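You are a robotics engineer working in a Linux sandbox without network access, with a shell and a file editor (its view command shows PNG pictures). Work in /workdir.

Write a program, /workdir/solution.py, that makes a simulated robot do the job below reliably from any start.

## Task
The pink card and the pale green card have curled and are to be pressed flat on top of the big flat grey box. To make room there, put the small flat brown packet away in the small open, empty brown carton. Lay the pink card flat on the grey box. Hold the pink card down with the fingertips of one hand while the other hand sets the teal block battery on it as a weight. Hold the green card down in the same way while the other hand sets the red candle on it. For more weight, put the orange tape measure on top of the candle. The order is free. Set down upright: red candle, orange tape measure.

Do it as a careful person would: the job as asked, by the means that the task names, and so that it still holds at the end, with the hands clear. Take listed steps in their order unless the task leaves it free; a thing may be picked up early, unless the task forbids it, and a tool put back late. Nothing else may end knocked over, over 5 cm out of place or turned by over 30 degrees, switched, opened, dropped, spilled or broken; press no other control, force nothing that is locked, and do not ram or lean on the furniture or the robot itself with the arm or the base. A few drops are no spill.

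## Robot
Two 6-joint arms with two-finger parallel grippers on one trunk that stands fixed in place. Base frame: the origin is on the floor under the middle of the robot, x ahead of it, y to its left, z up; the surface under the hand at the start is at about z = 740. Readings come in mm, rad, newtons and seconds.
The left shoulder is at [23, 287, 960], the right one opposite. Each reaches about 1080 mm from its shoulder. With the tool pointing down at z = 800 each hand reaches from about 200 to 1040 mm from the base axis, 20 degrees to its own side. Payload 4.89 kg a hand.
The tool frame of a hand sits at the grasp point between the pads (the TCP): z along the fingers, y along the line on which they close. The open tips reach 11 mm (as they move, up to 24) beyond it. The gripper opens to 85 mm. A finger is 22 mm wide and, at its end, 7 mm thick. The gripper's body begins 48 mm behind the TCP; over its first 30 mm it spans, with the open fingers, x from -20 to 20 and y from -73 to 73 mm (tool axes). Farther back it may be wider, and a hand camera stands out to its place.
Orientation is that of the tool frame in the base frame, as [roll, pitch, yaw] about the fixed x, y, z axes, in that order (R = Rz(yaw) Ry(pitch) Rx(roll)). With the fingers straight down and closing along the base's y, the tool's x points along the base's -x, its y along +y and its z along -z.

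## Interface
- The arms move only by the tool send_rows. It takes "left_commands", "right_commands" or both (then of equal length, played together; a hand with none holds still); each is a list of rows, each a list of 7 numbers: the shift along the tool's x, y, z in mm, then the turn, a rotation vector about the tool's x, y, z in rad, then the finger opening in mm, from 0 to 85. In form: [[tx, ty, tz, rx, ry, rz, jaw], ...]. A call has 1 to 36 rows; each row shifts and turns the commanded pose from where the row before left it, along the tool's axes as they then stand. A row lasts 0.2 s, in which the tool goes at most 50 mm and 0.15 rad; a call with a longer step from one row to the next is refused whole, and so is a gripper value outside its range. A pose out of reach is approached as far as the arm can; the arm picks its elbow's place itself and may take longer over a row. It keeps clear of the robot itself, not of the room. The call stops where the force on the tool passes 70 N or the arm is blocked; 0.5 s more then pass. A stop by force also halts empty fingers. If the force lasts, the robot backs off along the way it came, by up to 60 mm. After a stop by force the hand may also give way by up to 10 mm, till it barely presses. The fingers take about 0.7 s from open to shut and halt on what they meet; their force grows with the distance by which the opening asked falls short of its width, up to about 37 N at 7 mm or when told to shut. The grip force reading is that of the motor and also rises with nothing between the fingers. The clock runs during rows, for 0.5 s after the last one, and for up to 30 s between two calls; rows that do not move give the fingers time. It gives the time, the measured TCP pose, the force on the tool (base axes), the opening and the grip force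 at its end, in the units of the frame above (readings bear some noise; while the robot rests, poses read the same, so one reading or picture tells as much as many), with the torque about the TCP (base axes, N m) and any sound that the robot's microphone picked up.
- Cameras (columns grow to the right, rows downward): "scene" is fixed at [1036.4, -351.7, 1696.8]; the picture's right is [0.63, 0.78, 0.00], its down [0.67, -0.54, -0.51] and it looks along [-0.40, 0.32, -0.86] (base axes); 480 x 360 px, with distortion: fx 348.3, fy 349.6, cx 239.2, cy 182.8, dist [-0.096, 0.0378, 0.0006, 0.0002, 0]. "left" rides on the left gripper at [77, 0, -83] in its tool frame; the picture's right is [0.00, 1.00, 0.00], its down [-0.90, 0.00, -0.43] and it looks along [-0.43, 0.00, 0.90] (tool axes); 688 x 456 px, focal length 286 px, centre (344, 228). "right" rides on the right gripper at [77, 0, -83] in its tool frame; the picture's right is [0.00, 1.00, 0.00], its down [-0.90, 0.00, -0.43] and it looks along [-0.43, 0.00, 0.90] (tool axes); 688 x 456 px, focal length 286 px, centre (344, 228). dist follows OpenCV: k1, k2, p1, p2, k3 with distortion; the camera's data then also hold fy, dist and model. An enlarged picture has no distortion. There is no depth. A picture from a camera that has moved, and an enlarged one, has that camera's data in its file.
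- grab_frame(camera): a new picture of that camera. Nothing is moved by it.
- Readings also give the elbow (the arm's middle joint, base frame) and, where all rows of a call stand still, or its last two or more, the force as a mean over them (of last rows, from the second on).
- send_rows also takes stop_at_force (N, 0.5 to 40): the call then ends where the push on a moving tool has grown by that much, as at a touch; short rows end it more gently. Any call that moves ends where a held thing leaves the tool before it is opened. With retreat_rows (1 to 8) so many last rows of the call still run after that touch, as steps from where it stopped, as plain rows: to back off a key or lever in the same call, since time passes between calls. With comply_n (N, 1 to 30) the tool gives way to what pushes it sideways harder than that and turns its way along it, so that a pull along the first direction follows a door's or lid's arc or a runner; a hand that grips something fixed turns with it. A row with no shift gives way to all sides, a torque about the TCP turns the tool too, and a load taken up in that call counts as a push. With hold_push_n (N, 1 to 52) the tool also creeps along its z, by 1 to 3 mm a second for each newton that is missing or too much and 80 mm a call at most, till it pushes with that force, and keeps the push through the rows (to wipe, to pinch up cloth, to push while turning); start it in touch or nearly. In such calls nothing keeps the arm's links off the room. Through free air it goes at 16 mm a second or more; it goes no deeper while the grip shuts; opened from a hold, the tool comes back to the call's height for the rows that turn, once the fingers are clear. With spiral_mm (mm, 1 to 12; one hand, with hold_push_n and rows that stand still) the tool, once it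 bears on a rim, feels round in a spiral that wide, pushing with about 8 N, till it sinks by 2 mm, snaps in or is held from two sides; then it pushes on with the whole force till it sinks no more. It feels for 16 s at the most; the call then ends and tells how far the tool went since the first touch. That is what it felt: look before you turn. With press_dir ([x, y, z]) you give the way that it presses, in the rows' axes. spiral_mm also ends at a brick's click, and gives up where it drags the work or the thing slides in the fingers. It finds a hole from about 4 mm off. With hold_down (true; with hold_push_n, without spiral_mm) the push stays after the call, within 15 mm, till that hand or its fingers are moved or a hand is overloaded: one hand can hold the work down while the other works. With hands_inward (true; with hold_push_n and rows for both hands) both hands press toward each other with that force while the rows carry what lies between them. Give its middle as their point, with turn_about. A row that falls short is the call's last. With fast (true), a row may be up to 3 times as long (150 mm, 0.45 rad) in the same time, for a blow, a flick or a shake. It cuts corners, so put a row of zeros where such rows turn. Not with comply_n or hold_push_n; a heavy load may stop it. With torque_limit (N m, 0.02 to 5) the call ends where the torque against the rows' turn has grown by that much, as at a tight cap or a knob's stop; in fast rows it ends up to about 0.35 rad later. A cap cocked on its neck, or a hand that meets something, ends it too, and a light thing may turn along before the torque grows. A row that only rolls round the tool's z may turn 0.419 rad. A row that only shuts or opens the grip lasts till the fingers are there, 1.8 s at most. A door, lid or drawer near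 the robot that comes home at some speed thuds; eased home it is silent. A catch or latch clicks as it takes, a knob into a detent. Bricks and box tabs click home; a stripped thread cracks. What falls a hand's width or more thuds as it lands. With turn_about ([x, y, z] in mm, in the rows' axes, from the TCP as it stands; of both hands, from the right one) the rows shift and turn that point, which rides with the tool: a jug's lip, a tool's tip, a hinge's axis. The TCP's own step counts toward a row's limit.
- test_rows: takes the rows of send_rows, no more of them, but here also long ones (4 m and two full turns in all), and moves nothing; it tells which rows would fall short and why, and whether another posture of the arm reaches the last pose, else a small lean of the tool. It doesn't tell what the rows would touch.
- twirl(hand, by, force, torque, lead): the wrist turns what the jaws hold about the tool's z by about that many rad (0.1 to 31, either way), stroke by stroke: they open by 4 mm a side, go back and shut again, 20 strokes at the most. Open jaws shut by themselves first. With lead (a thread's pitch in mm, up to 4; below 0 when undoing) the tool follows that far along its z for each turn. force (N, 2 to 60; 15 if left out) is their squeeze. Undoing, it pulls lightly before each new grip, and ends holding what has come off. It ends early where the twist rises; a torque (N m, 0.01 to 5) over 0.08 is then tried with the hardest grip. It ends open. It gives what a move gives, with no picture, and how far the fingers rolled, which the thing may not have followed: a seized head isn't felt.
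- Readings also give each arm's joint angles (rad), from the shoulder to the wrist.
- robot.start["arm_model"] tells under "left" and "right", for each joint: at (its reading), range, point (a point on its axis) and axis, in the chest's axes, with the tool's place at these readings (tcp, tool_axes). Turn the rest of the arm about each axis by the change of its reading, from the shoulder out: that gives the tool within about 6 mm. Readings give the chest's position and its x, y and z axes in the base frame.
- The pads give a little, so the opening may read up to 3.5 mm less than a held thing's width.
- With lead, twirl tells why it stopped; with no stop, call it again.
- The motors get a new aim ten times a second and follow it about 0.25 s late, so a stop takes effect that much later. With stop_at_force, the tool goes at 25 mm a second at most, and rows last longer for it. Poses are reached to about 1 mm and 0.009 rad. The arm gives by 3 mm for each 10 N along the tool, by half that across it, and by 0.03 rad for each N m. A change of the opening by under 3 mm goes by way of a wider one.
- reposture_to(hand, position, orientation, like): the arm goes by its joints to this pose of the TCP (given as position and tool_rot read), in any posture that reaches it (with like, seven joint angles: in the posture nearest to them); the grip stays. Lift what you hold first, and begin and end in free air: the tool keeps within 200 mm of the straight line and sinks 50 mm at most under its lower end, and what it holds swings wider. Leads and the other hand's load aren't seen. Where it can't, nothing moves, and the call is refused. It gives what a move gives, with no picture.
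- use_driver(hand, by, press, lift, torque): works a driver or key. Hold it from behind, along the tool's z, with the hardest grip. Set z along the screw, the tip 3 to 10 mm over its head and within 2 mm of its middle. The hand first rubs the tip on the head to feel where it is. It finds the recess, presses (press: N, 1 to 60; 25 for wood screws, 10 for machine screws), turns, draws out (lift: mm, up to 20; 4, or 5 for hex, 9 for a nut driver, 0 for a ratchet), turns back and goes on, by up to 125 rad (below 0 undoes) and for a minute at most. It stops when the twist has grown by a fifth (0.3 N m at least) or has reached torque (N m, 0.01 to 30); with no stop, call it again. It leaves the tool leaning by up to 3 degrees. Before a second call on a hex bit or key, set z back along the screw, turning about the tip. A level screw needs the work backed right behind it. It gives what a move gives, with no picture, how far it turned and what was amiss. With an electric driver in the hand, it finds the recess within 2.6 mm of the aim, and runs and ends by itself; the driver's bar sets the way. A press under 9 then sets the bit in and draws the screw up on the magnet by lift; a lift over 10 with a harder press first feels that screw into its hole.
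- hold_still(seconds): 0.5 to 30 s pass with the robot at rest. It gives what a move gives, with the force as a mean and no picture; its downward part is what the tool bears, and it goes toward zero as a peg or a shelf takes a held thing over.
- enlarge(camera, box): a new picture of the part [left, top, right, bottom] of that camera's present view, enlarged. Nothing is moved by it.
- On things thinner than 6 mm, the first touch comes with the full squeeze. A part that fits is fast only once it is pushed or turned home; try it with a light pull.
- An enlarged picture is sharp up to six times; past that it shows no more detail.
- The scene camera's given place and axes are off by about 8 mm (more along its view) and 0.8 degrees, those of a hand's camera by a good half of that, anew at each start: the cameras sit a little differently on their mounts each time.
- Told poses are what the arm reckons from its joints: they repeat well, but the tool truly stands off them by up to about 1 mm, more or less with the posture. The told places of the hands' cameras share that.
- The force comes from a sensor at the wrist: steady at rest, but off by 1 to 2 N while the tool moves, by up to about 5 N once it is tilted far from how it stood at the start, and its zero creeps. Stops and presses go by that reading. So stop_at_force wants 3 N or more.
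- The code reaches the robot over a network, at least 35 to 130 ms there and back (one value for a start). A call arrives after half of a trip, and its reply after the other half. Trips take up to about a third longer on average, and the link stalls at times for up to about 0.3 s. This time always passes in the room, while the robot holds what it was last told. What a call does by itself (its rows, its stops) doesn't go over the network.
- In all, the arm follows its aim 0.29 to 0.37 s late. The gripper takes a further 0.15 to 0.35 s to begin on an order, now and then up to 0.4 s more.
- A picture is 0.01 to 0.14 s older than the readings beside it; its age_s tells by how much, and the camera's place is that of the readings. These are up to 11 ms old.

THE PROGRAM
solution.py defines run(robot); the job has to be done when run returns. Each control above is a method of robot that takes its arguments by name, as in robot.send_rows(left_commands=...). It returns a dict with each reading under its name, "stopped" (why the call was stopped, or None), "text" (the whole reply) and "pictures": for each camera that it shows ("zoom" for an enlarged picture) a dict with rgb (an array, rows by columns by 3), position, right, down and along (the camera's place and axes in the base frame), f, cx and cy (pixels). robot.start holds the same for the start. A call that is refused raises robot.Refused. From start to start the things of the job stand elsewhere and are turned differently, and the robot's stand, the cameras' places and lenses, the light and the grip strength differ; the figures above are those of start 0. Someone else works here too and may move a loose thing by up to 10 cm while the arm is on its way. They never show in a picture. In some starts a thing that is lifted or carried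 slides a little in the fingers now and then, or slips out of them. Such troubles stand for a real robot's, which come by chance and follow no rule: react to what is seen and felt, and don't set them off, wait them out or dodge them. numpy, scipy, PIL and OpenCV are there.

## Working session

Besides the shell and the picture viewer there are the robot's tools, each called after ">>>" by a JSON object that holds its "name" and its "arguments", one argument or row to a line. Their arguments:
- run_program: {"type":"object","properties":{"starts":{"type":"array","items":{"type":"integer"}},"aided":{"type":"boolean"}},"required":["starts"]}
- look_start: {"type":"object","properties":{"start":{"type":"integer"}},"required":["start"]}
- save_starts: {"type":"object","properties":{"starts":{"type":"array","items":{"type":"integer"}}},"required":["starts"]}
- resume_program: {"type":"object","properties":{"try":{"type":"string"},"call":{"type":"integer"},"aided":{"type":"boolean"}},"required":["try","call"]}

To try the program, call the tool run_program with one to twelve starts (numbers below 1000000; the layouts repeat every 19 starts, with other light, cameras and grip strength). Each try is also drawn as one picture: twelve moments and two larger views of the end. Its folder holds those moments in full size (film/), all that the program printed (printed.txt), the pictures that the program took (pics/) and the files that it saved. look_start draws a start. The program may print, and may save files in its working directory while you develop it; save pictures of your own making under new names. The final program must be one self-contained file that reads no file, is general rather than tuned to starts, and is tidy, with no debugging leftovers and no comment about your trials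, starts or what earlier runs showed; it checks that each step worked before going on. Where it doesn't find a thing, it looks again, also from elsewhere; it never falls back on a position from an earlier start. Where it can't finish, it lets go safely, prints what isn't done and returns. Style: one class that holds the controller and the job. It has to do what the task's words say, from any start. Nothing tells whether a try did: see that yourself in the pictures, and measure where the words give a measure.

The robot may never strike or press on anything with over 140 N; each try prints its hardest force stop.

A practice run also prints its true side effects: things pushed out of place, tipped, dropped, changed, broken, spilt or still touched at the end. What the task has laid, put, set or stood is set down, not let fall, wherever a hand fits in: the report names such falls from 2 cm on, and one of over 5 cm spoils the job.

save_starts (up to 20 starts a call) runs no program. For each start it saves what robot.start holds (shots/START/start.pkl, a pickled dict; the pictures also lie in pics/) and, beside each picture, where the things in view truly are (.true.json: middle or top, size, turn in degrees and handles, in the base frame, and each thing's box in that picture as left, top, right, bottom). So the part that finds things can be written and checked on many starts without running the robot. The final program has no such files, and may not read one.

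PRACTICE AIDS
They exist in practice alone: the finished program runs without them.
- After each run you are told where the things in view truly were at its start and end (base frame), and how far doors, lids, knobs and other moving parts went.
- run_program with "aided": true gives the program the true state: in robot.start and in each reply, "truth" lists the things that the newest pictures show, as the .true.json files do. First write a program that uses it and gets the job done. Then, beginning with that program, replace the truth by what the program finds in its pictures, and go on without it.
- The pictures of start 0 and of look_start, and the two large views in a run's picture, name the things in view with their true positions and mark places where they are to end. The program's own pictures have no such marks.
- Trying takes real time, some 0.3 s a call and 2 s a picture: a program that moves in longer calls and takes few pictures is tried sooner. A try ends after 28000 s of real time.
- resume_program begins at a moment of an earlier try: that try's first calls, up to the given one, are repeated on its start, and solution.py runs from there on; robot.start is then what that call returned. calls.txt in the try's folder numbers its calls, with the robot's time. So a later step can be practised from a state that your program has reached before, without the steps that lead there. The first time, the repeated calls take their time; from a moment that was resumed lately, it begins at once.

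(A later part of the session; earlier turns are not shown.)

>>> {"name": "run_program", "arguments": {
  "starts": [164,165,166,167,168,169,170,171,172,173,174,175]
}}

```text
start 164: the program ran to its end; ended at 349 s after 190 calls; force stops 0; side effects: none; picture: runs/024_start164/film.png
truly, at the start (base frame, mm): flat packet middle [662.0, 76.0, 839.0], turned -174.0 degrees; small brown carton inside top [560.0, -360.0, 744.0], turned 0.0 degrees; index card middle [435.0, -100.0, 852.0], turned 0.0 degrees; box of napkin rings middle [668.0, 16.0, 785.0], turned -84.0 degrees; teal nine volt battery middle [420.0, 360.0, 748.0], turned -90.0 degrees; green index card middle [605.0, -53.0, 830.0], turned -174.0 degrees; red pillar candle middle [769.0, 356.0, 775.0], turned 140.0 degrees; orange tape measure middle [566.0, -199.0, 774.0], turned -162.0 degrees; sewing machine hand wheel middle [615.0, 391.0, 980.0], turned to -0.0 degrees (shut 0.0, open 360.0); sewing machine winder spindle middle [590.0, 454.0, 1046.0], turned to -0.0 degrees (shut 0.0, open 360.0); sewing machine bobbin winder middle [590.0, 462.0, 1043.0], slid to 0.0 (shut 0.0, open 12.0); small brown carton left flap middle [496.0, -360.0, 885.0], turned to 100.1 degrees (shut 0.0, open 150.0); small white box front flap middle [350.0, 209.0, 864.0], turned to 92.0 degrees (shut 0.0, open 150.0); sewing machine stitch dial middle [537.0, 473.0, 980.0], turned to 0.0 degrees (shut 0.0, open 144.0); sewing machine reverse button middle [547.0, 431.0, 875.0], slid to -0.0 (shut 0.0, open 3.0); sewing machine power switch middle [572.0, 395.0, 825.0], slid to 0.0 (shut 0.0, open 14.0)
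truly, at the end (base frame, mm): flat packet middle [547.0, -426.0, 791.0], turned 180.0 degrees; small brown carton inside top [559.0, -361.0, 744.0], turned 0.0 degrees; index card middle [644.0, 71.0, 831.0], turned 19.0 degrees; box of napkin rings middle [668.0, 16.0, 785.0], turned -84.0 degrees; teal nine volt battery middle [629.0, 67.0, 841.0], turned 4.0 degrees; green index card middle [605.0, -53.0, 830.0], turned -174.0 degrees; red pillar candle middle [593.0, -55.0, 866.0], turned 86.0 degrees; orange tape measure middle [594.0, -55.0, 935.0], turned -144.0 degrees; sewing machine winder spindle middle [590.0, 454.0, 1046.0], turned to -0.0 degrees (shut 0.0, open 360.0); sewing machine bobbin winder middle [590.0, 462.0, 1043.0], slid to 0.0 (shut 0.0, open 12.0); sewing machine hand wheel middle [615.0, 391.0, 980.0], turned to -0.0 degrees (shut 0.0, open 360.0); small brown carton left flap middle [495.0, -360.0, 885.0], turned to 100.1 degrees (shut 0.0, open 150.0); computer tower middle [627.0, -612.0, 928.0], turned -89.0 degrees; sewing machine middle [594.0, 596.0, 908.0], turned -86.0 degrees
truly, parts that move: sewing machine hand wheel turns from 0 (shut) to 360 (open) degrees: -0 at the start, -0 to -0 on the way, -0 at the end; sewing machine winder spindle turns from 0 (shut) to 360 (open) degrees: -0 at the start, -0 to -0 on the way, -0 at the end; sewing machine bobbin winder slides from 0 (shut) to 12 (open) mm: 0 at the start, 0 to 0 on the way, 0 at the end; small brown carton left flap turns from 0 (shut) to 150 (open) degrees: 100.1 at the start, 100.1 to 100.1 on the way, 100.1 at the end; small white box front flap turns from 0 (shut) to 150 (open) degrees: 92 at the start, 92 to 92 on the way, 92 at the end; sewing machine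 stitch dial turns from 0 (shut) to 144 (open) degrees: 0 at the start, 0 to 0 on the way, 0 at the end; sewing machine reverse button slides from 0 (shut) to 3 (open) mm: -0 at the start, -0 to -0 on the way, -0 at the end; sewing machine power switch slides from 0 (shut) to 14 (open) mm: 0 at the start, 0 to 0 on the way, 0 at the end
the packet slipped out of the fingers
the packet cannot be found
there is no clear way for the left arm
The job is done.

start 165: the program ran to its end; ended at 345 s after 165 calls; force stops 0; side effects: none; picture: runs/024_start165/film.png
truly, at the start (base frame, mm): flat packet middle [852.0, 11.0, 839.0], turned -84.0 degrees; small brown carton inside top [760.0, -360.0, 744.0], turned 0.0 degrees; index card middle [635.0, -100.0, 852.0], turned 0.0 degrees; box of napkin rings middle [912.0, 18.0, 785.0], turned 6.0 degrees; teal nine volt battery middle [620.0, 360.0, 748.0], turned -90.0 degrees; green index card middle [982.0, -45.0, 830.0], turned -84.0 degrees; red pillar candle middle [745.0, 273.0, 775.0], turned -8.0 degrees; orange tape measure middle [903.0, -221.0, 774.0], turned -164.0 degrees; sewing machine winder spindle middle [790.0, 454.0, 1046.0], turned to -0.0 degrees (shut 0.0, open 360.0); sewing machine stitch dial middle [737.0, 473.0, 980.0], turned to 0.0 degrees (shut 0.0, open 144.0); sewing machine bobbin winder middle [790.0, 462.0, 1043.0], slid to 0.0 (shut 0.0, open 12.0); sewing machine hand wheel middle [815.0, 391.0, 980.0], turned to -0.0 degrees (shut 0.0, open 360.0); small white box front flap middle [550.0, 209.0, 864.0], turned to 92.0 degrees (shut 0.0, open 150.0); sewing machine reverse button middle [747.0, 431.0, 875.0], slid to -0.0 (shut 0.0, open 3.0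); recipe tin lid middle [645.0, -100.0, 843.0], turned to -0.0 degrees (shut 0.0, open 100.0); sewing machine start and stop button middle [744.0, 476.0, 875.0], slid to -0.0 (shut 0.0, open 3.0)
truly, at the end (base frame, mm): flat packet middle [760.0, -408.0, 775.0], turned 180.0 degrees; small brown carton inside top [760.0, -360.0, 744.0], turned 0.0 degrees; index card middle [860.0, 42.0, 831.0], turned 20.0 degrees; box of napkin rings middle [912.0, 18.0, 785.0], turned 6.0 degrees; teal nine volt battery middle [872.0, 47.0, 841.0], turned -160.0 degrees; green index card middle [982.0, -45.0, 830.0], turned -83.0 degrees; red pillar candle middle [981.0, -33.0, 866.0], turned -166.0 degrees; orange tape measure middle [981.0, -33.0, 935.0], turned -82.0 degrees; computer tower disc tray middle [676.0, -615.0, 1064.0], slid to 0.0 (shut 0.0, open 140.0); sewing machine winder spindle middle [790.0, 454.0, 1046.0], turned to -0.0 degrees (shut 0.0, open 360.0); sewing machine bobbin winder middle [790.0, 462.0, 1043.0], slid to 0.0 (shut 0.0, open 12.0); sewing machine stitch dial middle [737.0, 473.0, 980.0], turned to 0.0 degrees (shut 0.0, open 144.0); computer tower power button middle [617.0, -616.0, 920.0], slid to -0.0 (shut 0.0, open 3.0); sewing machine hand wheel middle [815.0, 391.0, 980.0], turned to -0.0 degrees (shut 0.0, open 360.0); small brown carton left flap middle [695.0, -360.0, 885.0], turned to 100.1 degrees (shut 0.0, open 150.0)
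truly, parts that move: sewing machine winder spindle turns from 0 (shut) to 360 (open) degrees: -0 at the start, -0 to -0 on the way, -0 at the end; sewing machine stitch dial turns from 0 (shut) to 144 (open) degrees: 0 at the start, 0 to 0 on the way, 0 at the end; sewing machine bobbin winder slides from 0 (shut) to 12 (open) mm: 0 at the start, 0 to 0 on the way, 0 at the end; sewing machine hand wheel turns from 0 (shut) to 360 (open) degrees: -0 at the start, -0 to -0 on the way, -0 at the end; small white box front flap turns from 0 (shut) to 150 (open) degrees: 92 at the start, 92 to 92 on the way, 92 at the end; sewing machine reverse button slides from 0 (shut) to 3 (open) mm: -0 at the start, -0 to -0 on the way, -0 at the end; recipe tin lid turns from 0 (shut) to 100 (open) degrees: -0 at the start, -0 to -0 on the way, -0 at the end; sewing machine start and stop button slides from 0 (shut) to 3 (open) mm: -0 at the start, -0 to -0 on the way, -0 at the end
The job is done.

start 166: the program ran to its end; ended at 375 s after 174 calls; force stops 0; side effects: none; picture: runs/024_start166/film.png
truly, at the start (base frame, mm): flat packet middle [715.0, -270.0, 839.0], turned 99.0 degrees; small brown carton inside top [510.0, -610.0, 744.0], turned 0.0 degrees; index card middle [385.0, -350.0, 852.0], turned 0.0 degrees; box of napkin rings middle [656.0, -279.0, 785.0], turned -171.0 degrees; teal nine volt battery middle [370.0, 110.0, 748.0], turned -90.0 degrees; green index card middle [584.0, -220.0, 830.0], turned 99.0 degrees; red pillar candle middle [725.0, 139.0, 775.0], turned 151.0 degrees; orange tape measure middle [705.0, -577.0, 774.0], turned -15.0 degrees; sewing machine winder spindle middle [540.0, 204.0, 1046.0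], turned to -0.0 degrees (shut 0.0, open 360.0); sewing machine hand wheel middle [565.0, 141.0, 980.0], turned to -0.0 degrees (shut 0.0, open 360.0); sewing machine bobbin winder middle [540.0, 212.0, 1043.0], slid to 0.0 (shut 0.0, open 12.0); small brown carton left flap middle [446.0, -610.0, 885.0], turned to 100.1 degrees (shut 0.0, open 150.0); sewing machine stitch dial middle [487.0, 223.0, 980.0], turned to 0.0 degrees (shut 0.0, open 144.0); small brown carton middle [510.0, -610.0, 790.0], turned 0.0 degrees; sewing machine reverse button middle [497.0, 181.0, 875.0], slid to -0.0 (shut 0.0, open 3.0); sewing machine start and stop button middle [494.0, 226.0, 875.0], slid to -0.0 (shut 0.0, open 3.0)
truly, at the end (base frame, mm): flat packet middle [510.0, -580.0, 775.0], turned 0.0 degrees; small brown carton inside top [510.0, -610.0, 744.0], turned 0.0 degrees; index card middle [600.0, -339.0, 831.0], turned 4.0 degrees; box of napkin rings middle [656.0, -279.0, 785.0], turned -171.0 degrees; teal nine volt battery middle [583.0, -338.0, 841.0], turned -26.0 degrees; green index card middle [584.0, -220.0, 830.0], turned 99.0 degrees; red pillar candle middle [586.0, -232.0, 866.0], turned -175.0 degrees; orange tape measure middle [586.0, -231.0, 935.0], turned 9.0 degrees; sewing machine bobbin winder middle [540.0, 212.0, 1043.0], slid to 0.0 (shut 0.0, open 12.0); sewing machine winder spindle middle [540.0, 204.0, 1046.0], turned to -0.0 degrees (shut 0.0, open 360.0); sewing machine presser foot lever middle [557.0, 544.0, 930.0], turned to 0.0 degrees (shut 0.0, open 50.0); small brown carton left flap middle [445.0, -610.0, 885.0], turned to 100.1 degrees (shut 0.0, open 150.0); green shaker bottle middle [400.0, 700.0, 931.0], turned -80.0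 degrees; sewing machine middle [544.0, 346.0, 908.0], turned -86.0 degrees; sewing machine hand wheel middle [565.0, 141.0, 980.0], turned to -0.0 degrees (shut 0.0, open 360.0); recipe tin lid middle [395.0, -350.0, 843.0], turned to -0.0 degrees (shut 0.0, open 100.0)
truly, parts that move: sewing machine winder spindle turns from 0 (shut) to 360 (open) degrees: -0 at the start, -0 to -0 on the way, -0 at the end; sewing machine hand wheel turns from 0 (shut) to 360 (open) degrees: -0 at the start, -0 to -0 on the way, -0 at the end; sewing machine bobbin winder slides from 0 (shut) to 12 (open) mm: 0 at the start, 0 to 0 on the way, 0 at the end; small brown carton left flap turns from 0 (shut) to 150 (open) degrees: 100.1 at the start, 100.1 to 100.1 on the way, 100.1 at the end; sewing machine stitch dial turns from 0 (shut) to 144 (open) degrees: 0 at the start, 0 to 0 on the way, 0 at the end; sewing machine reverse button slides from 0 (shut) to 3 (open) mm: -0 at the start, -0 to -0 on the way, -0 at the end; sewing machine start and stop button slides from 0 (shut) to 3 (open) mm: -0 at the start, -0 to -0 on the way, -0 at the end; small white box front flap turns from 0 (shut) to 150 (open) degrees: 92 at the start, 92 to 92 on the way, 92 at the end
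the packet slipped out of the fingers
The job is done.

start 167: the program ran to its end; ended at 318 s after 155 calls; force stops 0; side effects: none; picture: runs/024_start167/film.png
truly, at the start (base frame, mm): flat packet middle [682.0, 69.0, 839.0], turned 171.0 degrees; small brown carton inside top [560.0, -360.0, 744.0], turned 0.0 degrees; index card middle [435.0, -100.0, 852.0], turned 0.0 degrees; box of napkin rings middle [672.0, 10.0, 785.0], turned -100.0 degrees; teal nine volt battery middle [420.0, 360.0, 748.0], turned -90.0 degrees; green index card middle [593.0, -40.0, 830.0], turned 171.0 degrees; red pillar candle middle [737.0, 320.0, 775.0], turned -89.0 degrees; orange tape measure middle [848.0, -248.0, 774.0], turned -169.0 degrees; sewing machine winder spindle middle [590.0, 454.0, 1046.0], turned to -0.0 degrees (shut 0.0, open 360.0); sewing machine bobbin winder middle [590.0, 462.0, 1043.0], slid to 0.0 (shut 0.0, open 12.0); sewing machine hand wheel middle [615.0, 391.0, 980.0], turned to -0.0 degrees (shut 0.0, open 360.0); sewing machine stitch dial middle [537.0, 473.0, 980.0], turned to 0.0 degrees (shut 0.0, open 144.0); sewing machine reverse button middle [547.0, 431.0, 875.0], slid to -0.0 (shut 0.0, open 3.0); sewing machine start and stop button middle [544.0, 476.0, 875.0], slid to -0.0 (shut 0.0, open 3.0); small brown carton left flap middle [496.0, -360.0, 885.0], turned to 100.1 degrees (shut 0.0, open 150.0); recipe tin lid middle [445.0, -100.0, 843.0], turned to -0.0 degrees (shut 0.0, open 100.0)
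truly, at the end (base frame, mm): flat packet middle [560.0, -387.0, 775.0], turned 180.0 degrees; small brown carton inside top [560.0, -360.0, 744.0], turned 0.0 degrees; index card middle [691.0, 65.0, 831.0], turned 17.0 degrees; box of napkin rings middle [672.0, 10.0, 785.0], turned -100.0 degrees; teal nine volt battery middle [702.0, 70.0, 841.0], turned -162.0 degrees; green index card middle [593.0, -40.0, 830.0], turned 170.0 degrees; red pillar candle middle [601.0, -44.0, 866.0], turned -16.0 degrees; orange tape measure middle [603.0, -42.0, 935.0], turned -144.0 degrees; sewing machine winder spindle middle [590.0, 454.0, 1046.0], turned to -0.0 degrees (shut 0.0, open 360.0); sewing machine bobbin winder middle [590.0, 462.0, 1043.0], slid to 0.0 (shut 0.0, open 12.0); computer tower disc tray middle [476.0, -615.0, 1064.0], slid to 0.0 (shut 0.0, open 140.0); computer tower eject button middle [419.0, -671.0, 1042.0], slid to -0.0 (shut 0.0, open 3.0); sewing machine hand wheel middle [615.0, 391.0, 980.0], turned to -0.0 degrees (shut 0.0, open 360.0); computer tower power button middle [417.0, -616.0, 920.0], slid to -0.0 (shut 0.0, open 3.0); sewing machine reverse button middle [547.0, 431.0, 875.0], slid to -0.0 (shut 0.0, open 3.0); small brown carton left flap middle [496.0, -360.0, 885.0], turned to 100.1 degrees (shut 0.0, open 150.0)
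truly, parts that move: sewing machine winder spindle turns from 0 (shut) to 360 (open) degrees: -0 at the start, -0 to -0 on the way, -0 at the end; sewing machine bobbin winder slides from 0 (shut) to 12 (open) mm: 0 at the start, 0 to 0 on the way, 0 at the end; sewing machine hand wheel turns from 0 (shut) to 360 (open) degrees: -0 at the start, -0 to -0 on the way, -0 at the end; sewing machine stitch dial turns from 0 (shut) to 144 (open) degrees: 0 at the start, 0 to 0 on the way, 0 at the end; sewing machine reverse button slides from 0 (shut) to 3 (open) mm: -0 at the start, -0 to -0 on the way, -0 at the end; sewing machine start and stop button slides from 0 (shut) to 3 (open) mm: -0 at the start, -0 to -0 on the way, -0 at the end; small brown carton left flap turns from 0 (shut) to 150 (open) degrees: 100.1 at the start, 100.1 to 100.1 on the way, 100.1 at the end; recipe tin lid turns from 0 (shut) to 100 (open) degrees: -0 at the start, -0 to -0 on the way, -0 at the end
the pink card slipped out of the fingers
The job is done.

start 168: the program ran to its end; ended at 333 s after 151 calls; force stops 0; side effects: none; picture: runs/024_start168/film.png
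truly, at the start (base frame, mm): flat packet middle [810.0, 52.0, 839.0], turned 87.0 degrees; small brown carton inside top [510.0, -410.0, 744.0], turned 0.0 degrees; index card middle [385.0, -150.0, 852.0], turned 0.0 degrees; box of napkin rings middle [750.0, 55.0, 785.0], turned 177.0 degrees; teal nine volt battery middle [370.0, 310.0, 748.0], turned -90.0 degrees; green index card middle [692.0, 128.0, 830.0], turned 87.0 degrees; red pillar candle middle [632.0, 265.0, 775.0], turned 156.0 degrees; orange tape measure middle [525.0, -167.0, 774.0], turned -84.0 degrees; sewing machine winder spindle middle [540.0, 404.0, 1046.0], turned to -0.0 degrees (shut 0.0, open 360.0); sewing machine bobbin winder middle [540.0, 412.0, 1043.0], slid to 0.0 (shut 0.0, open 12.0); sewing machine hand wheel middle [565.0, 341.0, 980.0], turned to -0.0 degrees (shut 0.0, open 360.0); sewing machine stitch dial middle [487.0, 423.0, 980.0], turned to 0.0 degrees (shut 0.0, open 144.0); sewing machine reverse button middle [497.0, 381.0, 875.0], slid to -0.0 (shut 0.0, open 3.0); sewing machine start and stop button middle [494.0, 426.0, 875.0], slid to -0.0 (shut 0.0, open 3.0); small brown carton left flap middle [446.0, -410.0, 885.0], turned to 100.1 degrees (shut 0.0, open 150.0); sewing machine power switch middle [522.0, 345.0, 825.0], slid to 0.0 (shut 0.0, open 14.0)
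truly, at the end (base frame, mm): flat packet middle [510.0, -437.0, 775.0], turned 0.0 degrees; small brown carton inside top [510.0, -410.0, 744.0], turned 0.0 degrees; index card middle [690.0, 3.0, 831.0], turned -23.0 degrees; box of napkin rings middle [750.0, 55.0, 785.0], turned 177.0 degrees; teal nine volt battery middle [677.0, 10.0, 841.0], turned -53.0 degrees; green index card middle [692.0, 127.0, 830.0], turned 87.0 degrees; red pillar candle middle [691.0, 141.0, 866.0], turned 122.0 degrees; orange tape measure middle [692.0, 142.0, 935.0], turned -62.0 degrees; sewing machine winder spindle middle [540.0, 404.0, 1046.0], turned to -0.0 degrees (shut 0.0, open 360.0); sewing machine bobbin winder middle [540.0, 412.0, 1043.0], slid to 0.0 (shut 0.0, open 12.0); computer tower disc tray middle [426.0, -665.0, 1064.0], slid to 0.0 (shut 0.0, open 140.0); sewing machine hand wheel middle [565.0, 341.0, 980.0], turned to -0.0 degrees (shut 0.0, open 360.0); small brown carton left flap middle [445.0, -410.0, 885.0], turned to 100.1 degrees (shut 0.0, open 150.0); sewing machine middle [544.0, 546.0, 908.0], turned -86.0 degrees; computer tower middle [577.0, -662.0, 928.0], turned -89.0 degrees; sewing machine presser foot middle [542.0, 675.0, 865.0], slid to 0.0 (shut 0.0, open 10.0)
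truly, parts that move: sewing machine winder spindle turns from 0 (shut) to 360 (open) degrees: -0 at the start, -0 to -0 on the way, -0 at the end; sewing machine bobbin winder slides from 0 (shut) to 12 (open) mm: 0 at the start, 0 to 0 on the way, 0 at the end; sewing machine hand wheel turns from 0 (shut) to 360 (open) degrees: -0 at the start, -0 to -0 on the way, -0 at the end; sewing machine stitch dial turns from 0 (shut) to 144 (open) degrees: 0 at the start, 0 to 0 on the way, 0 at the end; sewing machine reverse button slides from 0 (shut) to 3 (open) mm: -0 at the start, -0 to -0 on the way, -0 at the end; sewing machine start and stop button slides from 0 (shut) to 3 (open) mm: -0 at the start, -0 to -0 on the way, -0 at the end; small brown carton left flap turns from 0 (shut) to 150 (open) degrees: 100.1 at the start, 100.1 to 100.1 on the way, 100.1 at the end; sewing machine power switch slides from 0 (shut) to 14 (open) mm: 0 at the start, 0 to 0 on the way, 0 at the end
The job is done.

start 169: the program ran to its end; ended at 341 s after 153 calls; force stops 0; side effects: none; picture: runs/024_start169/film.png
truly, at the start (base frame, mm): flat packet middle [611.0, -62.0, 839.0], turned -87.0 degrees; small brown carton inside top [560.0, -360.0, 744.0], turned 0.0 degrees; index card middle [435.0, -100.0, 852.0], turned 0.0 degrees; box of napkin rings middle [671.0, -59.0, 785.0], turned 3.0 degrees; teal nine volt battery middle [420.0, 360.0, 748.0], turned -90.0 degrees; green index card middle [736.0, -126.0, 830.0], turned -87.0 degrees; red pillar candle middle [539.0, 290.0, 775.0], turned -85.0 degrees; orange tape measure middle [811.0, -245.0, 774.0], turned 63.0 degrees; sewing machine hand wheel middle [615.0,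 391.0, 980.0], turned to -0.0 degrees (shut 0.0, open 360.0); sewing machine winder spindle middle [590.0, 454.0, 1046.0], turned to -0.0 degrees (shut 0.0, open 360.0); sewing machine bobbin winder middle [590.0, 462.0, 1043.0], slid to 0.0 (shut 0.0, open 12.0); small brown carton left flap middle [496.0, -360.0, 885.0], turned to 100.1 degrees (shut 0.0, open 150.0); recipe tin lid middle [445.0, -100.0, 843.0], turned to -0.0 degrees (shut 0.0, open 100.0); sewing machine stitch dial middle [537.0, 473.0, 980.0], turned to 0.0 degrees (shut 0.0, open 144.0); sewing machine reverse button middle [547.0, 431.0, 875.0], slid to -0.0 (shut 0.0, open 3.0); recipe tin middle [450.0, -100.0, 790.0], turned -90.0 degrees
truly, at the end (base frame, mm): flat packet middle [560.0, -391.0, 775.0], turned 0.0 degrees; index card middle [618.0, -5.0, 831.0], turned 18.0 degrees; box of napkin rings middle [671.0, -59.0, 785.0], turned 3.0 degrees; teal nine volt battery middle [631.0, -1.0, 841.0], turned -162.0 degrees; green index card middle [737.0, -126.0, 830.0], turned -87.0 degrees; red pillar candle middle [737.0, -113.0, 866.0], turned 98.0 degrees; orange tape measure middle [737.0, -117.0, 935.0], turned 77.0 degrees; sewing machine winder spindle middle [590.0, 454.0, 1046.0], turned to -0.0 degrees (shut 0.0, open 360.0); sewing machine bobbin winder middle [590.0, 462.0, 1043.0], slid to 0.0 (shut 0.0, open 12.0); computer tower disc tray middle [476.0, -615.0, 1064.0], slid to 0.0 (shut 0.0, open 140.0); sewing machine stitch dial middle [537.0, 473.0, 980.0], turned to 0.0 degrees (shut 0.0, open 144.0); computer tower eject button middle [419.0, -671.0, 1042.0], slid to -0.0 (shut 0.0, open 3.0); sewing machine hand wheel middle [615.0, 391.0, 980.0], turned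 to -0.0 degrees (shut 0.0, open 360.0); computer tower power button middle [417.0, -616.0, 920.0], slid to -0.0 (shut 0.0, open 3.0); sewing machine start and stop button middle [544.0, 476.0, 875.0], slid to -0.0 (shut 0.0, open 3.0); sewing machine reverse button middle [547.0, 431.0, 875.0], slid to -0.0 (shut 0.0, open 3.0)
truly, parts that move: sewing machine hand wheel turns from 0 (shut) to 360 (open) degrees: -0 at the start, -0 to -0 on the way, -0 at the end; sewing machine winder spindle turns from 0 (shut) to 360 (open) degrees: -0 at the start, -0 to -0 on the way, -0 at the end; sewing machine bobbin winder slides from 0 (shut) to 12 (open) mm: 0 at the start, 0 to 0 on the way, 0 at the end; small brown carton left flap turns from 0 (shut) to 150 (open) degrees: 100.1 at the start, 100.1 to 100.1 on the way, 100.1 at the end; recipe tin lid turns from 0 (shut) to 100 (open) degrees: -0 at the start, -0 to -0 on the way, -0 at the end; sewing machine stitch dial turns from 0 (shut) to 144 (open) degrees: 0 at the start, 0 to 0 on the way, 0 at the end; sewing machine reverse button slides from 0 (shut) to 3 (open) mm: -0 at the start, -0 to -0 on the way, -0 at the end; small white box front flap turns from 0 (shut) to 150 (open) degrees: 92 at the start, 92 to 92 on the way, 92 at the end
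The job is done.

start 170: the program ran to its end; ended at 350 s after 168 calls; force stops 0; side effects: none; picture: runs/024_start170/film.png
truly, at the start (base frame, mm): flat packet middle [672.0, 84.0, 839.0], turned 179.0 degrees; small brown carton inside top [560.0, -360.0, 744.0], turned 0.0 degrees; index card middle [435.0, -100.0, 852.0], turned 0.0 degrees; box of napkin rings middle [671.0, 24.0, 785.0], turned -91.0 degrees; teal nine volt battery middle [424.0, 365.0, 748.0], turned -84.0 degrees; green index card middle [600.0, -37.0, 830.0], turned 179.0 degrees; red pillar candle middle [681.0, 258.0, 775.0], turned -37.0 degrees; orange tape measure middle [704.0, -231.0, 774.0], turned -99.0 degrees; small brown carton left flap middle [496.0, -360.0, 885.0], turned to 100.1 degrees (shut 0.0, open 150.0); sewing machine hand wheel middle [615.0, 391.0, 980.0], turned to -0.0 degrees (shut 0.0, open 360.0); sewing machine winder spindle middle [590.0, 454.0, 1046.0], turned to -0.0 degrees (shut 0.0, open 360.0); sewing machine bobbin winder middle [590.0, 462.0, 1043.0], slid to 0.0 (shut 0.0, open 12.0); small brown carton middle [560.0, -360.0, 790.0], turned 0.0 degrees; sewing machine stitch dial middle [537.0, 473.0, 980.0], turned to 0.0 degrees (shut 0.0, open 144.0); small white box front flap middle [350.0, 209.0, 864.0], turned to 92.0 degrees (shut 0.0, open 150.0); computer tower middle [627.0, -612.0, 928.0], turned -89.0 degrees
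truly, at the end (base frame, mm): flat packet middle [560.0, -407.0, 775.0], turned 180.0 degrees; index card middle [683.0, 82.0, 831.0], turned 27.0 degrees; box of napkin rings middle [671.0, 24.0, 785.0], turned -91.0 degrees; teal nine volt battery middle [693.0, 87.0, 841.0], turned -152.0 degrees; green index card middle [600.0, -38.0, 830.0], turned 179.0 degrees; red pillar candle middle [612.0, -38.0, 866.0], turned 9.0 degrees; orange tape measure middle [613.0, -39.0, 935.0], turned -76.0 degrees; sewing machine winder spindle middle [590.0, 454.0, 1046.0], turned to -0.0 degrees (shut 0.0, open 360.0); sewing machine bobbin winder middle [590.0, 462.0, 1043.0], slid to 0.0 (shut 0.0, open 12.0); computer tower disc tray middle [476.0, -615.0, 1064.0], slid to 0.0 (shut 0.0, open 140.0); sewing machine hand wheel middle [615.0, 391.0, 980.0], turned to -0.0 degrees (shut 0.0, open 360.0); computer tower power button middle [417.0, -616.0, 920.0], slid to -0.0 (shut 0.0, open 3.0); small brown carton left flap middle [495.0, -360.0, 885.0], turned to 100.1 degrees (shut 0.0, open 150.0); sewing machine middle [594.0, 596.0, 908.0], turned -86.0 degrees; computer tower middle [627.0, -612.0, 928.0], turned -89.0 degrees
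truly, parts that move: small brown carton left flap turns from 0 (shut) to 150 (open) degrees: 100.1 at the start, 100.1 to 100.1 on the way, 100.1 at the end; sewing machine hand wheel turns from 0 (shut) to 360 (open) degrees: -0 at the start, -0 to -0 on the way, -0 at the end; sewing machine winder spindle turns from 0 (shut) to 360 (open) degrees: -0 at the start, -0 to -0 on the way, -0 at the end; sewing machine bobbin winder slides from 0 (shut) to 12 (open) mm: 0 at the start, 0 to 0 on the way, 0 at the end; sewing machine stitch dial turns from 0 (shut) to 144 (open) degrees: 0 at the start, 0 to 0 on the way, 0 at the end; small white box front flap turns from 0 (shut) to 150 (open) degrees: 92 at the start, 92 to 92 on the way, 92 at the end; sewing machine reverse button slides from 0 (shut) to 3 (open) mm: -0 at the start, -0 to -0 on the way, -0 at the end; computer tower disc tray slides from 0 (shut) to 140 (open) mm: 0 at the start, 0 to 0 on the way, 0 at the end
the packet slipped out of the fingers
The job is done.

start 171: the program ran to its end; ended at 365 s after 168 calls; force stops 0; side effects: none; picture: runs/024_start171/film.png
truly, at the start (base frame, mm): flat packet middle [777.0, 34.0, 839.0], turned 177.0 degrees; small brown carton inside top [610.0, -410.0, 744.0], turned 0.0 degrees; index card middle [485.0, -150.0, 852.0], turned 0.0 degrees; box of napkin rings middle [774.0, -26.0, 785.0], turned -93.0 degrees; teal nine volt battery middle [450.0, 314.0, 748.0], turned 35.0 degrees; green index card middle [701.0, -84.0, 830.0], turned 177.0 degrees; red pillar candle middle [806.0, 231.0, 775.0], turned -124.0 degrees; orange tape measure middle [869.0, -239.0, 774.0], turned 72.0 degrees; small brown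 carton left flap middle [546.0, -410.0, 885.0], turned to 100.1 degrees (shut 0.0, open 150.0); sewing machine hand wheel middle [665.0, 341.0, 980.0], turned to -0.0 degrees (shut 0.0, open 360.0); sewing machine winder spindle middle [640.0, 404.0, 1046.0], turned to -0.0 degrees (shut 0.0, open 360.0); sewing machine bobbin winder middle [640.0, 412.0, 1043.0], slid to 0.0 (shut 0.0, open 12.0); sewing machine stitch dial middle [587.0, 423.0, 980.0], turned to 0.0 degrees (shut 0.0, open 144.0); small white box front flap middle [400.0, 159.0, 864.0], turned to 92.0 degrees (shut 0.0, open 150.0); recipe tin lid middle [495.0, -150.0, 843.0], turned to -0.0 degrees (shut 0.0, open 100.0); small brown carton middle [610.0, -410.0, 790.0], turned 0.0 degrees
truly, at the end (base frame, mm): flat packet middle [610.0, -441.0, 775.0], turned 180.0 degrees; small brown carton inside top [610.0, -410.0, 744.0], turned 0.0 degrees; index card middle [790.0, 28.0, 831.0], turned 27.0 degrees; box of napkin rings middle [774.0, -26.0, 785.0], turned -93.0 degrees; teal nine volt battery middle [800.0, 34.0, 841.0], turned -48.0 degrees; green index card middle [701.0, -84.0, 830.0], turned 177.0 degrees; red pillar candle middle [710.0, -87.0, 866.0], turned -42.0 degrees; orange tape measure middle [710.0, -90.0, 935.0], turned 86.0 degrees; sewing machine bobbin winder middle [640.0, 412.0, 1043.0], slid to 0.0 (shut 0.0, open 12.0); sewing machine winder spindle middle [640.0, 404.0, 1046.0], turned to -0.0 degrees (shut 0.0, open 360.0); sewing machine stitch dial middle [587.0, 423.0, 980.0], turned to 0.0 degrees (shut 0.0, open 144.0); sewing machine hand wheel middle [665.0, 341.0, 980.0], turned to -0.0 degrees (shut 0.0, open 360.0); computer tower disc tray middle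 [526.0, -665.0, 1064.0], slid to 0.0 (shut 0.0, open 140.0); sewing machine start and stop button middle [594.0, 426.0, 875.0], slid to -0.0 (shut 0.0, open 3.0); sewing machine reverse button middle [597.0, 381.0, 875.0], slid to -0.0 (shut 0.0, open 3.0); sewing machine middle [644.0, 546.0, 908.0], turned -86.0 degrees
truly, parts that move: small brown carton left flap turns from 0 (shut) to 150 (open) degrees: 100.1 at the start, 100.1 to 100.1 on the way, 100.1 at the end; sewing machine hand wheel turns from 0 (shut) to 360 (open) degrees: -0 at the start, -0 to -0 on the way, -0 at the end; sewing machine winder spindle turns from 0 (shut) to 360 (open) degrees: -0 at the start, -0 to -0 on the way, -0 at the end; sewing machine bobbin winder slides from 0 (shut) to 12 (open) mm: 0 at the start, 0 to 0 on the way, 0 at the end; sewing machine stitch dial turns from 0 (shut) to 144 (open) degrees: 0 at the start, 0 to 0 on the way, 0 at the end; small white box front flap turns from 0 (shut) to 150 (open) degrees: 92 at the start, 92 to 92 on the way, 92 at the end; recipe tin lid turns from 0 (shut) to 100 (open) degrees: -0 at the start, -0 to -0 on the way, -0 at the end; sewing machine reverse button slides from 0 (shut) to 3 (open) mm: -0 at the start, -0 to -0 on the way, -0 at the end
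the battery slipped out of the fingers
The job is done.

start 172: the program ran to its end; ended at 319 s after 156 calls; force stops 0; side effects: none; picture: runs/024_start172/film.png
truly, at the start (base frame, mm): flat packet middle [624.0, -90.0, 839.0], turned 3.0 degrees; small brown carton inside top [510.0, -410.0, 744.0], turned 0.0 degrees; index card middle [385.0, -150.0, 852.0], turned 0.0 degrees; box of napkin rings middle [621.0, -30.0, 785.0], turned 93.0 degrees; teal nine volt battery middle [373.0, 322.0, 748.0], turned -176.0 degrees; green index card middle [688.0, 35.0, 830.0], turned 3.0 degrees; red pillar candle middle [402.0, 18.0, 775.0], turned -39.0 degrees; orange tape measure middle [645.0, -326.0, 774.0], turned 150.0 degrees; computer tower middle [577.0, -662.0, 928.0], turned -89.0 degrees; small brown carton left flap middle [446.0, -410.0, 885.0], turned to 100.1 degrees (shut 0.0, open 150.0); sewing machine hand wheel middle [565.0, 341.0, 980.0], turned to -0.0 degrees (shut 0.0, open 360.0); computer mouse middle [720.0, -475.0, 759.0], turned -70.0 degrees; sewing machine winder spindle middle [540.0, 404.0, 1046.0], turned to -0.0 degrees (shut 0.0, open 360.0); small brown carton middle [510.0, -410.0, 790.0], turned 0.0 degrees; sewing machine bobbin winder middle [540.0, 412.0, 1043.0], slid to 0.0 (shut 0.0, open 12.0); black bag of adapters middle [812.0, -436.0, 784.0], turned -90.0 degrees
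truly, at the end (base frame, mm): flat packet middle [529.0, -456.0, 775.0], turned 5.0 degrees; small brown carton inside top [525.0, -412.0, 744.0], turned 5.0 degrees; index card middle [587.0, -89.0, 831.0], turned 43.0 degrees; box of napkin rings middle [621.0, -30.0, 785.0], turned 93.0 degrees; teal nine volt battery middle [596.0, -79.0, 841.0], turned 133.0 degrees; green index card middle [688.0, 35.0, 830.0], turned 3.0 degrees; red pillar candle middle [700.0, 36.0, 866.0], turned -82.0 degrees; orange tape measure middle [700.0, 36.0, 935.0], turned -177.0 degrees; sewing machine winder spindle middle [540.0, 404.0, 1046.0], turned to -0.0 degrees (shut 0.0, open 360.0); sewing machine bobbin winder middle [540.0, 412.0, 1043.0], slid to 0.0 (shut 0.0, open 12.0); computer tower disc tray middle [426.0, -665.0, 1064.0], slid to 0.0 (shut 0.0, open 140.0); sewing machine stitch dial middle [487.0, 423.0, 980.0], turned to 0.0 degrees (shut 0.0, open 144.0); sewing machine hand wheel middle [565.0, 341.0, 980.0], turned to -0.0 degrees (shut 0.0, open 360.0); small brown carton left flap middle [461.0, -418.0, 885.0], turned to 100.4 degrees (shut 0.0, open 150.0); sewing machine start and stop button middle [494.0, 426.0, 875.0], slid to -0.0 (shut 0.0, open 3.0); sewing machine middle [544.0, 546.0, 908.0], turned -86.0 degrees
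truly, parts that move: small brown carton left flap turns from 0 (shut) to 150 (open) degrees: 100.1 at the start, 100.1 to 100.4 on the way, 100.4 at the end; sewing machine hand wheel turns from 0 (shut) to 360 (open) degrees: -0 at the start, -0 to -0 on the way, -0 at the end; sewing machine winder spindle turns from 0 (shut) to 360 (open) degrees: -0 at the start, -0 to -0 on the way, -0 at the end; sewing machine bobbin winder slides from 0 (shut) to 12 (open) mm: 0 at the start, 0 to 0 on the way, 0 at the end; sewing machine stitch dial turns from 0 (shut) to 144 (open) degrees: 0 at the start, 0 to 0 on the way, 0 at the end; computer tower disc tray slides from 0 (shut) to 140 (open) mm: 0 at the start, 0 to 0 on the way, 0 at the end; computer tower eject button slides from 0 (shut) to 3 (open) mm: -0 at the start, -0 to -0 on the way, -0 at the end; sewing machine reverse button slides from 0 (shut) to 3 (open) mm: -0 at the start, -0 to -0 on the way, -0 at the end
The job is done.

start 173: the program ran to its end; ended at 453 s after 206 calls; force stops 0; side effects: none; picture: runs/024_start173/film.png
truly, at the start (base frame, mm): flat packet middle [670.0, 50.0, 839.0], turned -90.0 degrees; small brown carton inside top [610.0, -310.0, 744.0], turned 0.0 degrees; index card middle [485.0, -50.0, 852.0], turned 0.0 degrees; box of napkin rings middle [730.0, 50.0, 785.0], turned 0.0 degrees; teal nine volt battery middle [470.0, 410.0, 748.0], turned -90.0 degrees; green index card middle [792.0, -20.0, 830.0], turned -90.0 degrees; red pillar candle middle [714.0, 233.0, 775.0], turned -158.0 degrees; orange tape measure middle [866.0, -197.0, 774.0], turned 66.0 degrees; sewing machine hand wheel middle [665.0, 441.0, 980.0],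 turned to -0.0 degrees (shut 0.0, open 360.0); sewing machine winder spindle middle [640.0, 504.0, 1046.0], turned to -0.0 degrees (shut 0.0, open 360.0); small brown carton left flap middle [546.0, -310.0, 885.0], turned to 100.1 degrees (shut 0.0, open 150.0); sewing machine bobbin winder middle [640.0, 512.0, 1043.0], slid to 0.0 (shut 0.0, open 12.0); sewing machine stitch dial middle [587.0, 523.0, 980.0], turned to 0.0 degrees (shut 0.0, open 144.0); small white box front flap middle [400.0, 259.0, 864.0], turned to 92.0 degrees (shut 0.0, open 150.0); recipe tin lid middle [495.0, -50.0, 843.0], turned to -0.0 degrees (shut 0.0, open 100.0); sewing machine reverse button middle [597.0, 481.0, 875.0], slid to -0.0 (shut 0.0, open 3.0)
truly, at the end (base frame, mm): flat packet middle [610.0, -296.0, 775.0], turned 180.0 degrees; small brown carton inside top [610.0, -310.0, 744.0], turned 0.0 degrees; index card middle [679.0, 81.0, 831.0], turned 30.0 degrees; box of napkin rings middle [730.0, 50.0, 785.0], turned 0.0 degrees; teal nine volt battery middle [693.0, 90.0, 841.0], turned -135.0 degrees; green index card middle [792.0, -20.0, 830.0], turned -90.0 degrees; red pillar candle middle [790.0, -31.0, 866.0], turned -168.0 degrees; orange tape measure middle [790.0, -31.0, 935.0], turned 90.0 degrees; computer tower disc tray middle [526.0, -565.0, 1064.0], slid to 0.0 (shut 0.0, open 140.0); sewing machine winder spindle middle [640.0, 504.0, 1046.0], turned to -0.0 degrees (shut 0.0, open 360.0); sewing machine bobbin winder middle [640.0, 512.0, 1043.0], slid to 0.0 (shut 0.0, open 12.0); computer tower eject button middle [469.0, -621.0, 1042.0], slid to -0.0 (shut 0.0, open 3.0); sewing machine stitch dial middle [587.0, 523.0, 980.0], turned to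 0.0 degrees (shut 0.0, open 144.0); sewing machine hand wheel middle [665.0, 441.0, 980.0], turned to -0.0 degrees (shut 0.0, open 360.0); computer tower power button middle [467.0, -566.0, 920.0], slid to -0.0 (shut 0.0, open 3.0); small brown carton left flap middle [545.0, -310.0, 885.0], turned to 100.1 degrees (shut 0.0, open 150.0)
truly, parts that move: sewing machine hand wheel turns from 0 (shut) to 360 (open) degrees: -0 at the start, -0 to -0 on the way, -0 at the end; sewing machine winder spindle turns from 0 (shut) to 360 (open) degrees: -0 at the start, -0 to -0 on the way, -0 at the end; small brown carton left flap turns from 0 (shut) to 150 (open) degrees: 100.1 at the start, 100.1 to 100.1 on the way, 100.1 at the end; sewing machine bobbin winder slides from 0 (shut) to 12 (open) mm: 0 at the start, 0 to 0 on the way, 0 at the end; sewing machine stitch dial turns from 0 (shut) to 144 (open) degrees: 0 at the start, 0 to 0 on the way, 0 at the end; small white box front flap turns from 0 (shut) to 150 (open) degrees: 92 at the start, 92 to 92 on the way, 92 at the end; recipe tin lid turns from 0 (shut) to 100 (open) degrees: -0 at the start, -0 to -0 on the way, -0 at the end; sewing machine reverse button slides from 0 (shut) to 3 (open) mm: -0 at the start, -0 to -0 on the way, -0 at the end
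the packet slipped out of the fingers
the candle slipped out of the fingers
the tape measure slipped out of the fingers
The job is done.

start 174: the program ran to its end; ended at 321 s after 152 calls; force stops 0; side effects: none; picture: runs/024_start174/film.png
truly, at the start (base frame, mm): flat packet middle [620.0, 30.0, 839.0], turned -97.0 degrees; small brown carton inside top [560.0, -310.0, 744.0], turned 0.0 degrees; index card middle [435.0, -50.0, 852.0], turned 0.0 degrees; box of napkin rings middle [680.0, 23.0, 785.0], turned -7.0 degrees; teal nine volt battery middle [432.0, 429.0, 748.0], turned -2.0 degrees; green index card middle [733.0, -54.0, 830.0], turned -97.0 degrees; red pillar candle middle [732.0, 332.0, 775.0], turned -51.0 degrees; orange tape measure middle [790.0, -171.0, 774.0], turned 176.0 degrees; sewing machine hand wheel middle [615.0, 441.0, 980.0], turned to -0.0 degrees (shut 0.0, open 360.0); sewing machine winder spindle middle [590.0, 504.0, 1046.0], turned to -0.0 degrees (shut 0.0, open 360.0); sewing machine bobbin winder middle [590.0, 512.0, 1043.0], slid to 0.0 (shut 0.0, open 12.0); sewing machine stitch dial middle [537.0, 523.0, 980.0], turned to 0.0 degrees (shut 0.0, open 144.0); small brown carton left flap middle [496.0, -310.0, 885.0], turned to 100.1 degrees (shut 0.0, open 150.0); sewing machine reverse button middle [547.0, 481.0, 875.0], slid to -0.0 (shut 0.0, open 3.0); sewing machine power switch middle [572.0, 445.0, 825.0], slid to 0.0 (shut 0.0, open 14.0); sewing machine start and stop button middle [544.0, 526.0, 875.0], slid to -0.0 (shut 0.0, open 3.0)
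truly, at the end (base frame, mm): flat packet middle [560.0, -299.0, 775.0], turned 180.0 degrees; index card middle [635.0, 57.0, 831.0], turned 20.0 degrees; box of napkin rings middle [680.0, 23.0, 785.0], turned -7.0 degrees; teal nine volt battery middle [645.0, 60.0, 841.0], turned -115.0 degrees; green index card middle [733.0, -54.0, 830.0], turned -97.0 degrees; red pillar candle middle [734.0, -44.0, 866.0], turned 107.0 degrees; orange tape measure middle [734.0, -44.0, 935.0], turned -173.0 degrees; sewing machine winder spindle middle [590.0, 504.0, 1046.0], turned to -0.0 degrees (shut 0.0, open 360.0); sewing machine bobbin winder middle [590.0, 512.0, 1043.0], slid to 0.0 (shut 0.0, open 12.0); computer tower eject button middle [419.0, -621.0, 1042.0], slid to -0.0 (shut 0.0, open 3.0); sewing machine hand wheel middle [615.0, 441.0, 980.0], turned to -0.0 degrees (shut 0.0, open 360.0); computer tower middle [627.0, -562.0, 928.0], turned -89.0 degrees; sewing machine reverse button middle [547.0, 481.0, 875.0], slid to -0.0 (shut 0.0, open 3.0); small brown carton left flap middle [496.0, -310.0, 885.0], turned to 100.1 degrees (shut 0.0, open 150.0); sewing machine middle [594.0, 646.0, 908.0], turned -86.0 degrees; sewing machine power switch middle [572.0, 445.0, 825.0], slid to 0.0 (shut 0.0, open 14.0)
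truly, parts that move: sewing machine hand wheel turns from 0 (shut) to 360 (open) degrees: -0 at the start, -0 to -0 on the way, -0 at the end; sewing machine winder spindle turns from 0 (shut) to 360 (open) degrees: -0 at the start, -0 to -0 on the way, -0 at the end; sewing machine bobbin winder slides from 0 (shut) to 12 (open) mm: 0 at the start, 0 to 0 on the way, 0 at the end; sewing machine stitch dial turns from 0 (shut) to 144 (open) degrees: 0 at the start, 0 to 0 on the way, 0 at the end; small brown carton left flap turns from 0 (shut) to 150 (open) degrees: 100.1 at the start, 100.1 to 100.1 on the way, 100.1 at the end; sewing machine reverse button slides from 0 (shut) to 3 (open) mm: -0 at the start, -0 to -0 on the way, -0 at the end; sewing machine power switch slides from 0 (shut) to 14 (open) mm: 0 at the start, 0 to 0 on the way, 0 at the end; sewing machine start and stop button slides from 0 (shut) to 3 (open) mm: -0 at the start, -0 to -0 on the way, -0 at the end
The job is done.

start 175: the program ran to its end; ended at 312 s after 150 calls; force stops 0; side effects: none; picture: runs/024_start175/film.png
truly, at the start (base frame, mm): flat packet middle [600.0, -101.0, 839.0], turned -2.0 degrees; small brown carton inside top [510.0, -410.0, 744.0], turned 0.0 degrees; index card middle [385.0, -150.0, 852.0], turned 0.0 degrees; box of napkin rings middle [602.0, -41.0, 785.0], turned 88.0 degrees; teal nine volt battery middle [381.0, 324.0, 748.0], turned -85.0 degrees; green index card middle [674.0, 19.0, 830.0], turned -2.0 degrees; red pillar candle middle [718.0, 314.0, 775.0], turned -146.0 degrees; orange tape measure middle [638.0, -269.0, 774.0], turned -17.0 degrees; sewing machine hand wheel middle [565.0,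 341.0, 980.0], turned to -0.0 degrees (shut 0.0, open 360.0); sewing machine winder spindle middle [540.0, 404.0, 1046.0], turned to -0.0 degrees (shut 0.0, open 360.0); sewing machine bobbin winder middle [540.0, 412.0, 1043.0], slid to 0.0 (shut 0.0, open 12.0); sewing machine reverse button middle [497.0, 381.0, 875.0], slid to -0.0 (shut 0.0, open 3.0); sewing machine power switch middle [522.0, 345.0, 825.0], slid to 0.0 (shut 0.0, open 14.0); small white box front flap middle [300.0, 159.0, 864.0], turned to 92.0 degrees (shut 0.0, open 150.0); sewing machine start and stop button middle [494.0, 426.0, 875.0], slid to -0.0 (shut 0.0, open 3.0); recipe tin lid middle [395.0, -150.0, 843.0], turned to -0.0 degrees (shut 0.0, open 100.0)
truly, at the end (base frame, mm): flat packet middle [510.0, -442.0, 775.0], turned 0.0 degrees; small brown carton inside top [510.0, -410.0, 744.0], turned 0.0 degrees; index card middle [565.0, -98.0, 831.0], turned 53.0 degrees; box of napkin rings middle [602.0, -41.0, 785.0], turned 88.0 degrees; teal nine volt battery middle [571.0, -88.0, 841.0], turned -128.0 degrees; green index card middle [674.0, 19.0, 830.0], turned -2.0 degrees; red pillar candle middle [687.0, 19.0, 866.0], turned -103.0 degrees; orange tape measure middle [687.0, 19.0, 935.0], turned 12.0 degrees; sewing machine winder spindle middle [540.0, 404.0, 1046.0], turned to -0.0 degrees (shut 0.0, open 360.0); sewing machine bobbin winder middle [540.0, 412.0, 1043.0], slid to 0.0 (shut 0.0, open 12.0); computer tower disc tray middle [426.0, -665.0, 1064.0], slid to 0.0 (shut 0.0, open 140.0); sewing machine stitch dial middle [487.0, 423.0, 980.0], turned to 0.0 degrees (shut 0.0, open 144.0); sewing machine hand wheel middle [565.0, 341.0, 980.0], turned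 to -0.0 degrees (shut 0.0, open 360.0); small brown carton left flap middle [445.0, -410.0, 885.0], turned to 100.1 degrees (shut 0.0, open 150.0); sewing machine start and stop button middle [494.0, 426.0, 875.0], slid to -0.0 (shut 0.0, open 3.0); sewing machine middle [544.0, 546.0, 908.0], turned -86.0 degrees
truly, parts that move: sewing machine hand wheel turns from 0 (shut) to 360 (open) degrees: -0 at the start, -0 to -0 on the way, -0 at the end; sewing machine winder spindle turns from 0 (shut) to 360 (open) degrees: -0 at the start, -0 to -0 on the way, -0 at the end; sewing machine bobbin winder slides from 0 (shut) to 12 (open) mm: 0 at the start, 0 to 0 on the way, 0 at the end; sewing machine reverse button slides from 0 (shut) to 3 (open) mm: -0 at the start, -0 to -0 on the way, -0 at the end; sewing machine power switch slides from 0 (shut) to 14 (open) mm: 0 at the start, 0 to 0 on the way, 0 at the end; small white box front flap turns from 0 (shut) to 150 (open) degrees: 92 at the start, 92 to 92 on the way, 92 at the end; sewing machine start and stop button slides from 0 (shut) to 3 (open) mm: -0 at the start, -0 to -0 on the way, -0 at the end; recipe tin lid turns from 0 (shut) to 100 (open) degrees: -0 at the start, -0 to -0 on the way, -0 at the end
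The job is done.
```

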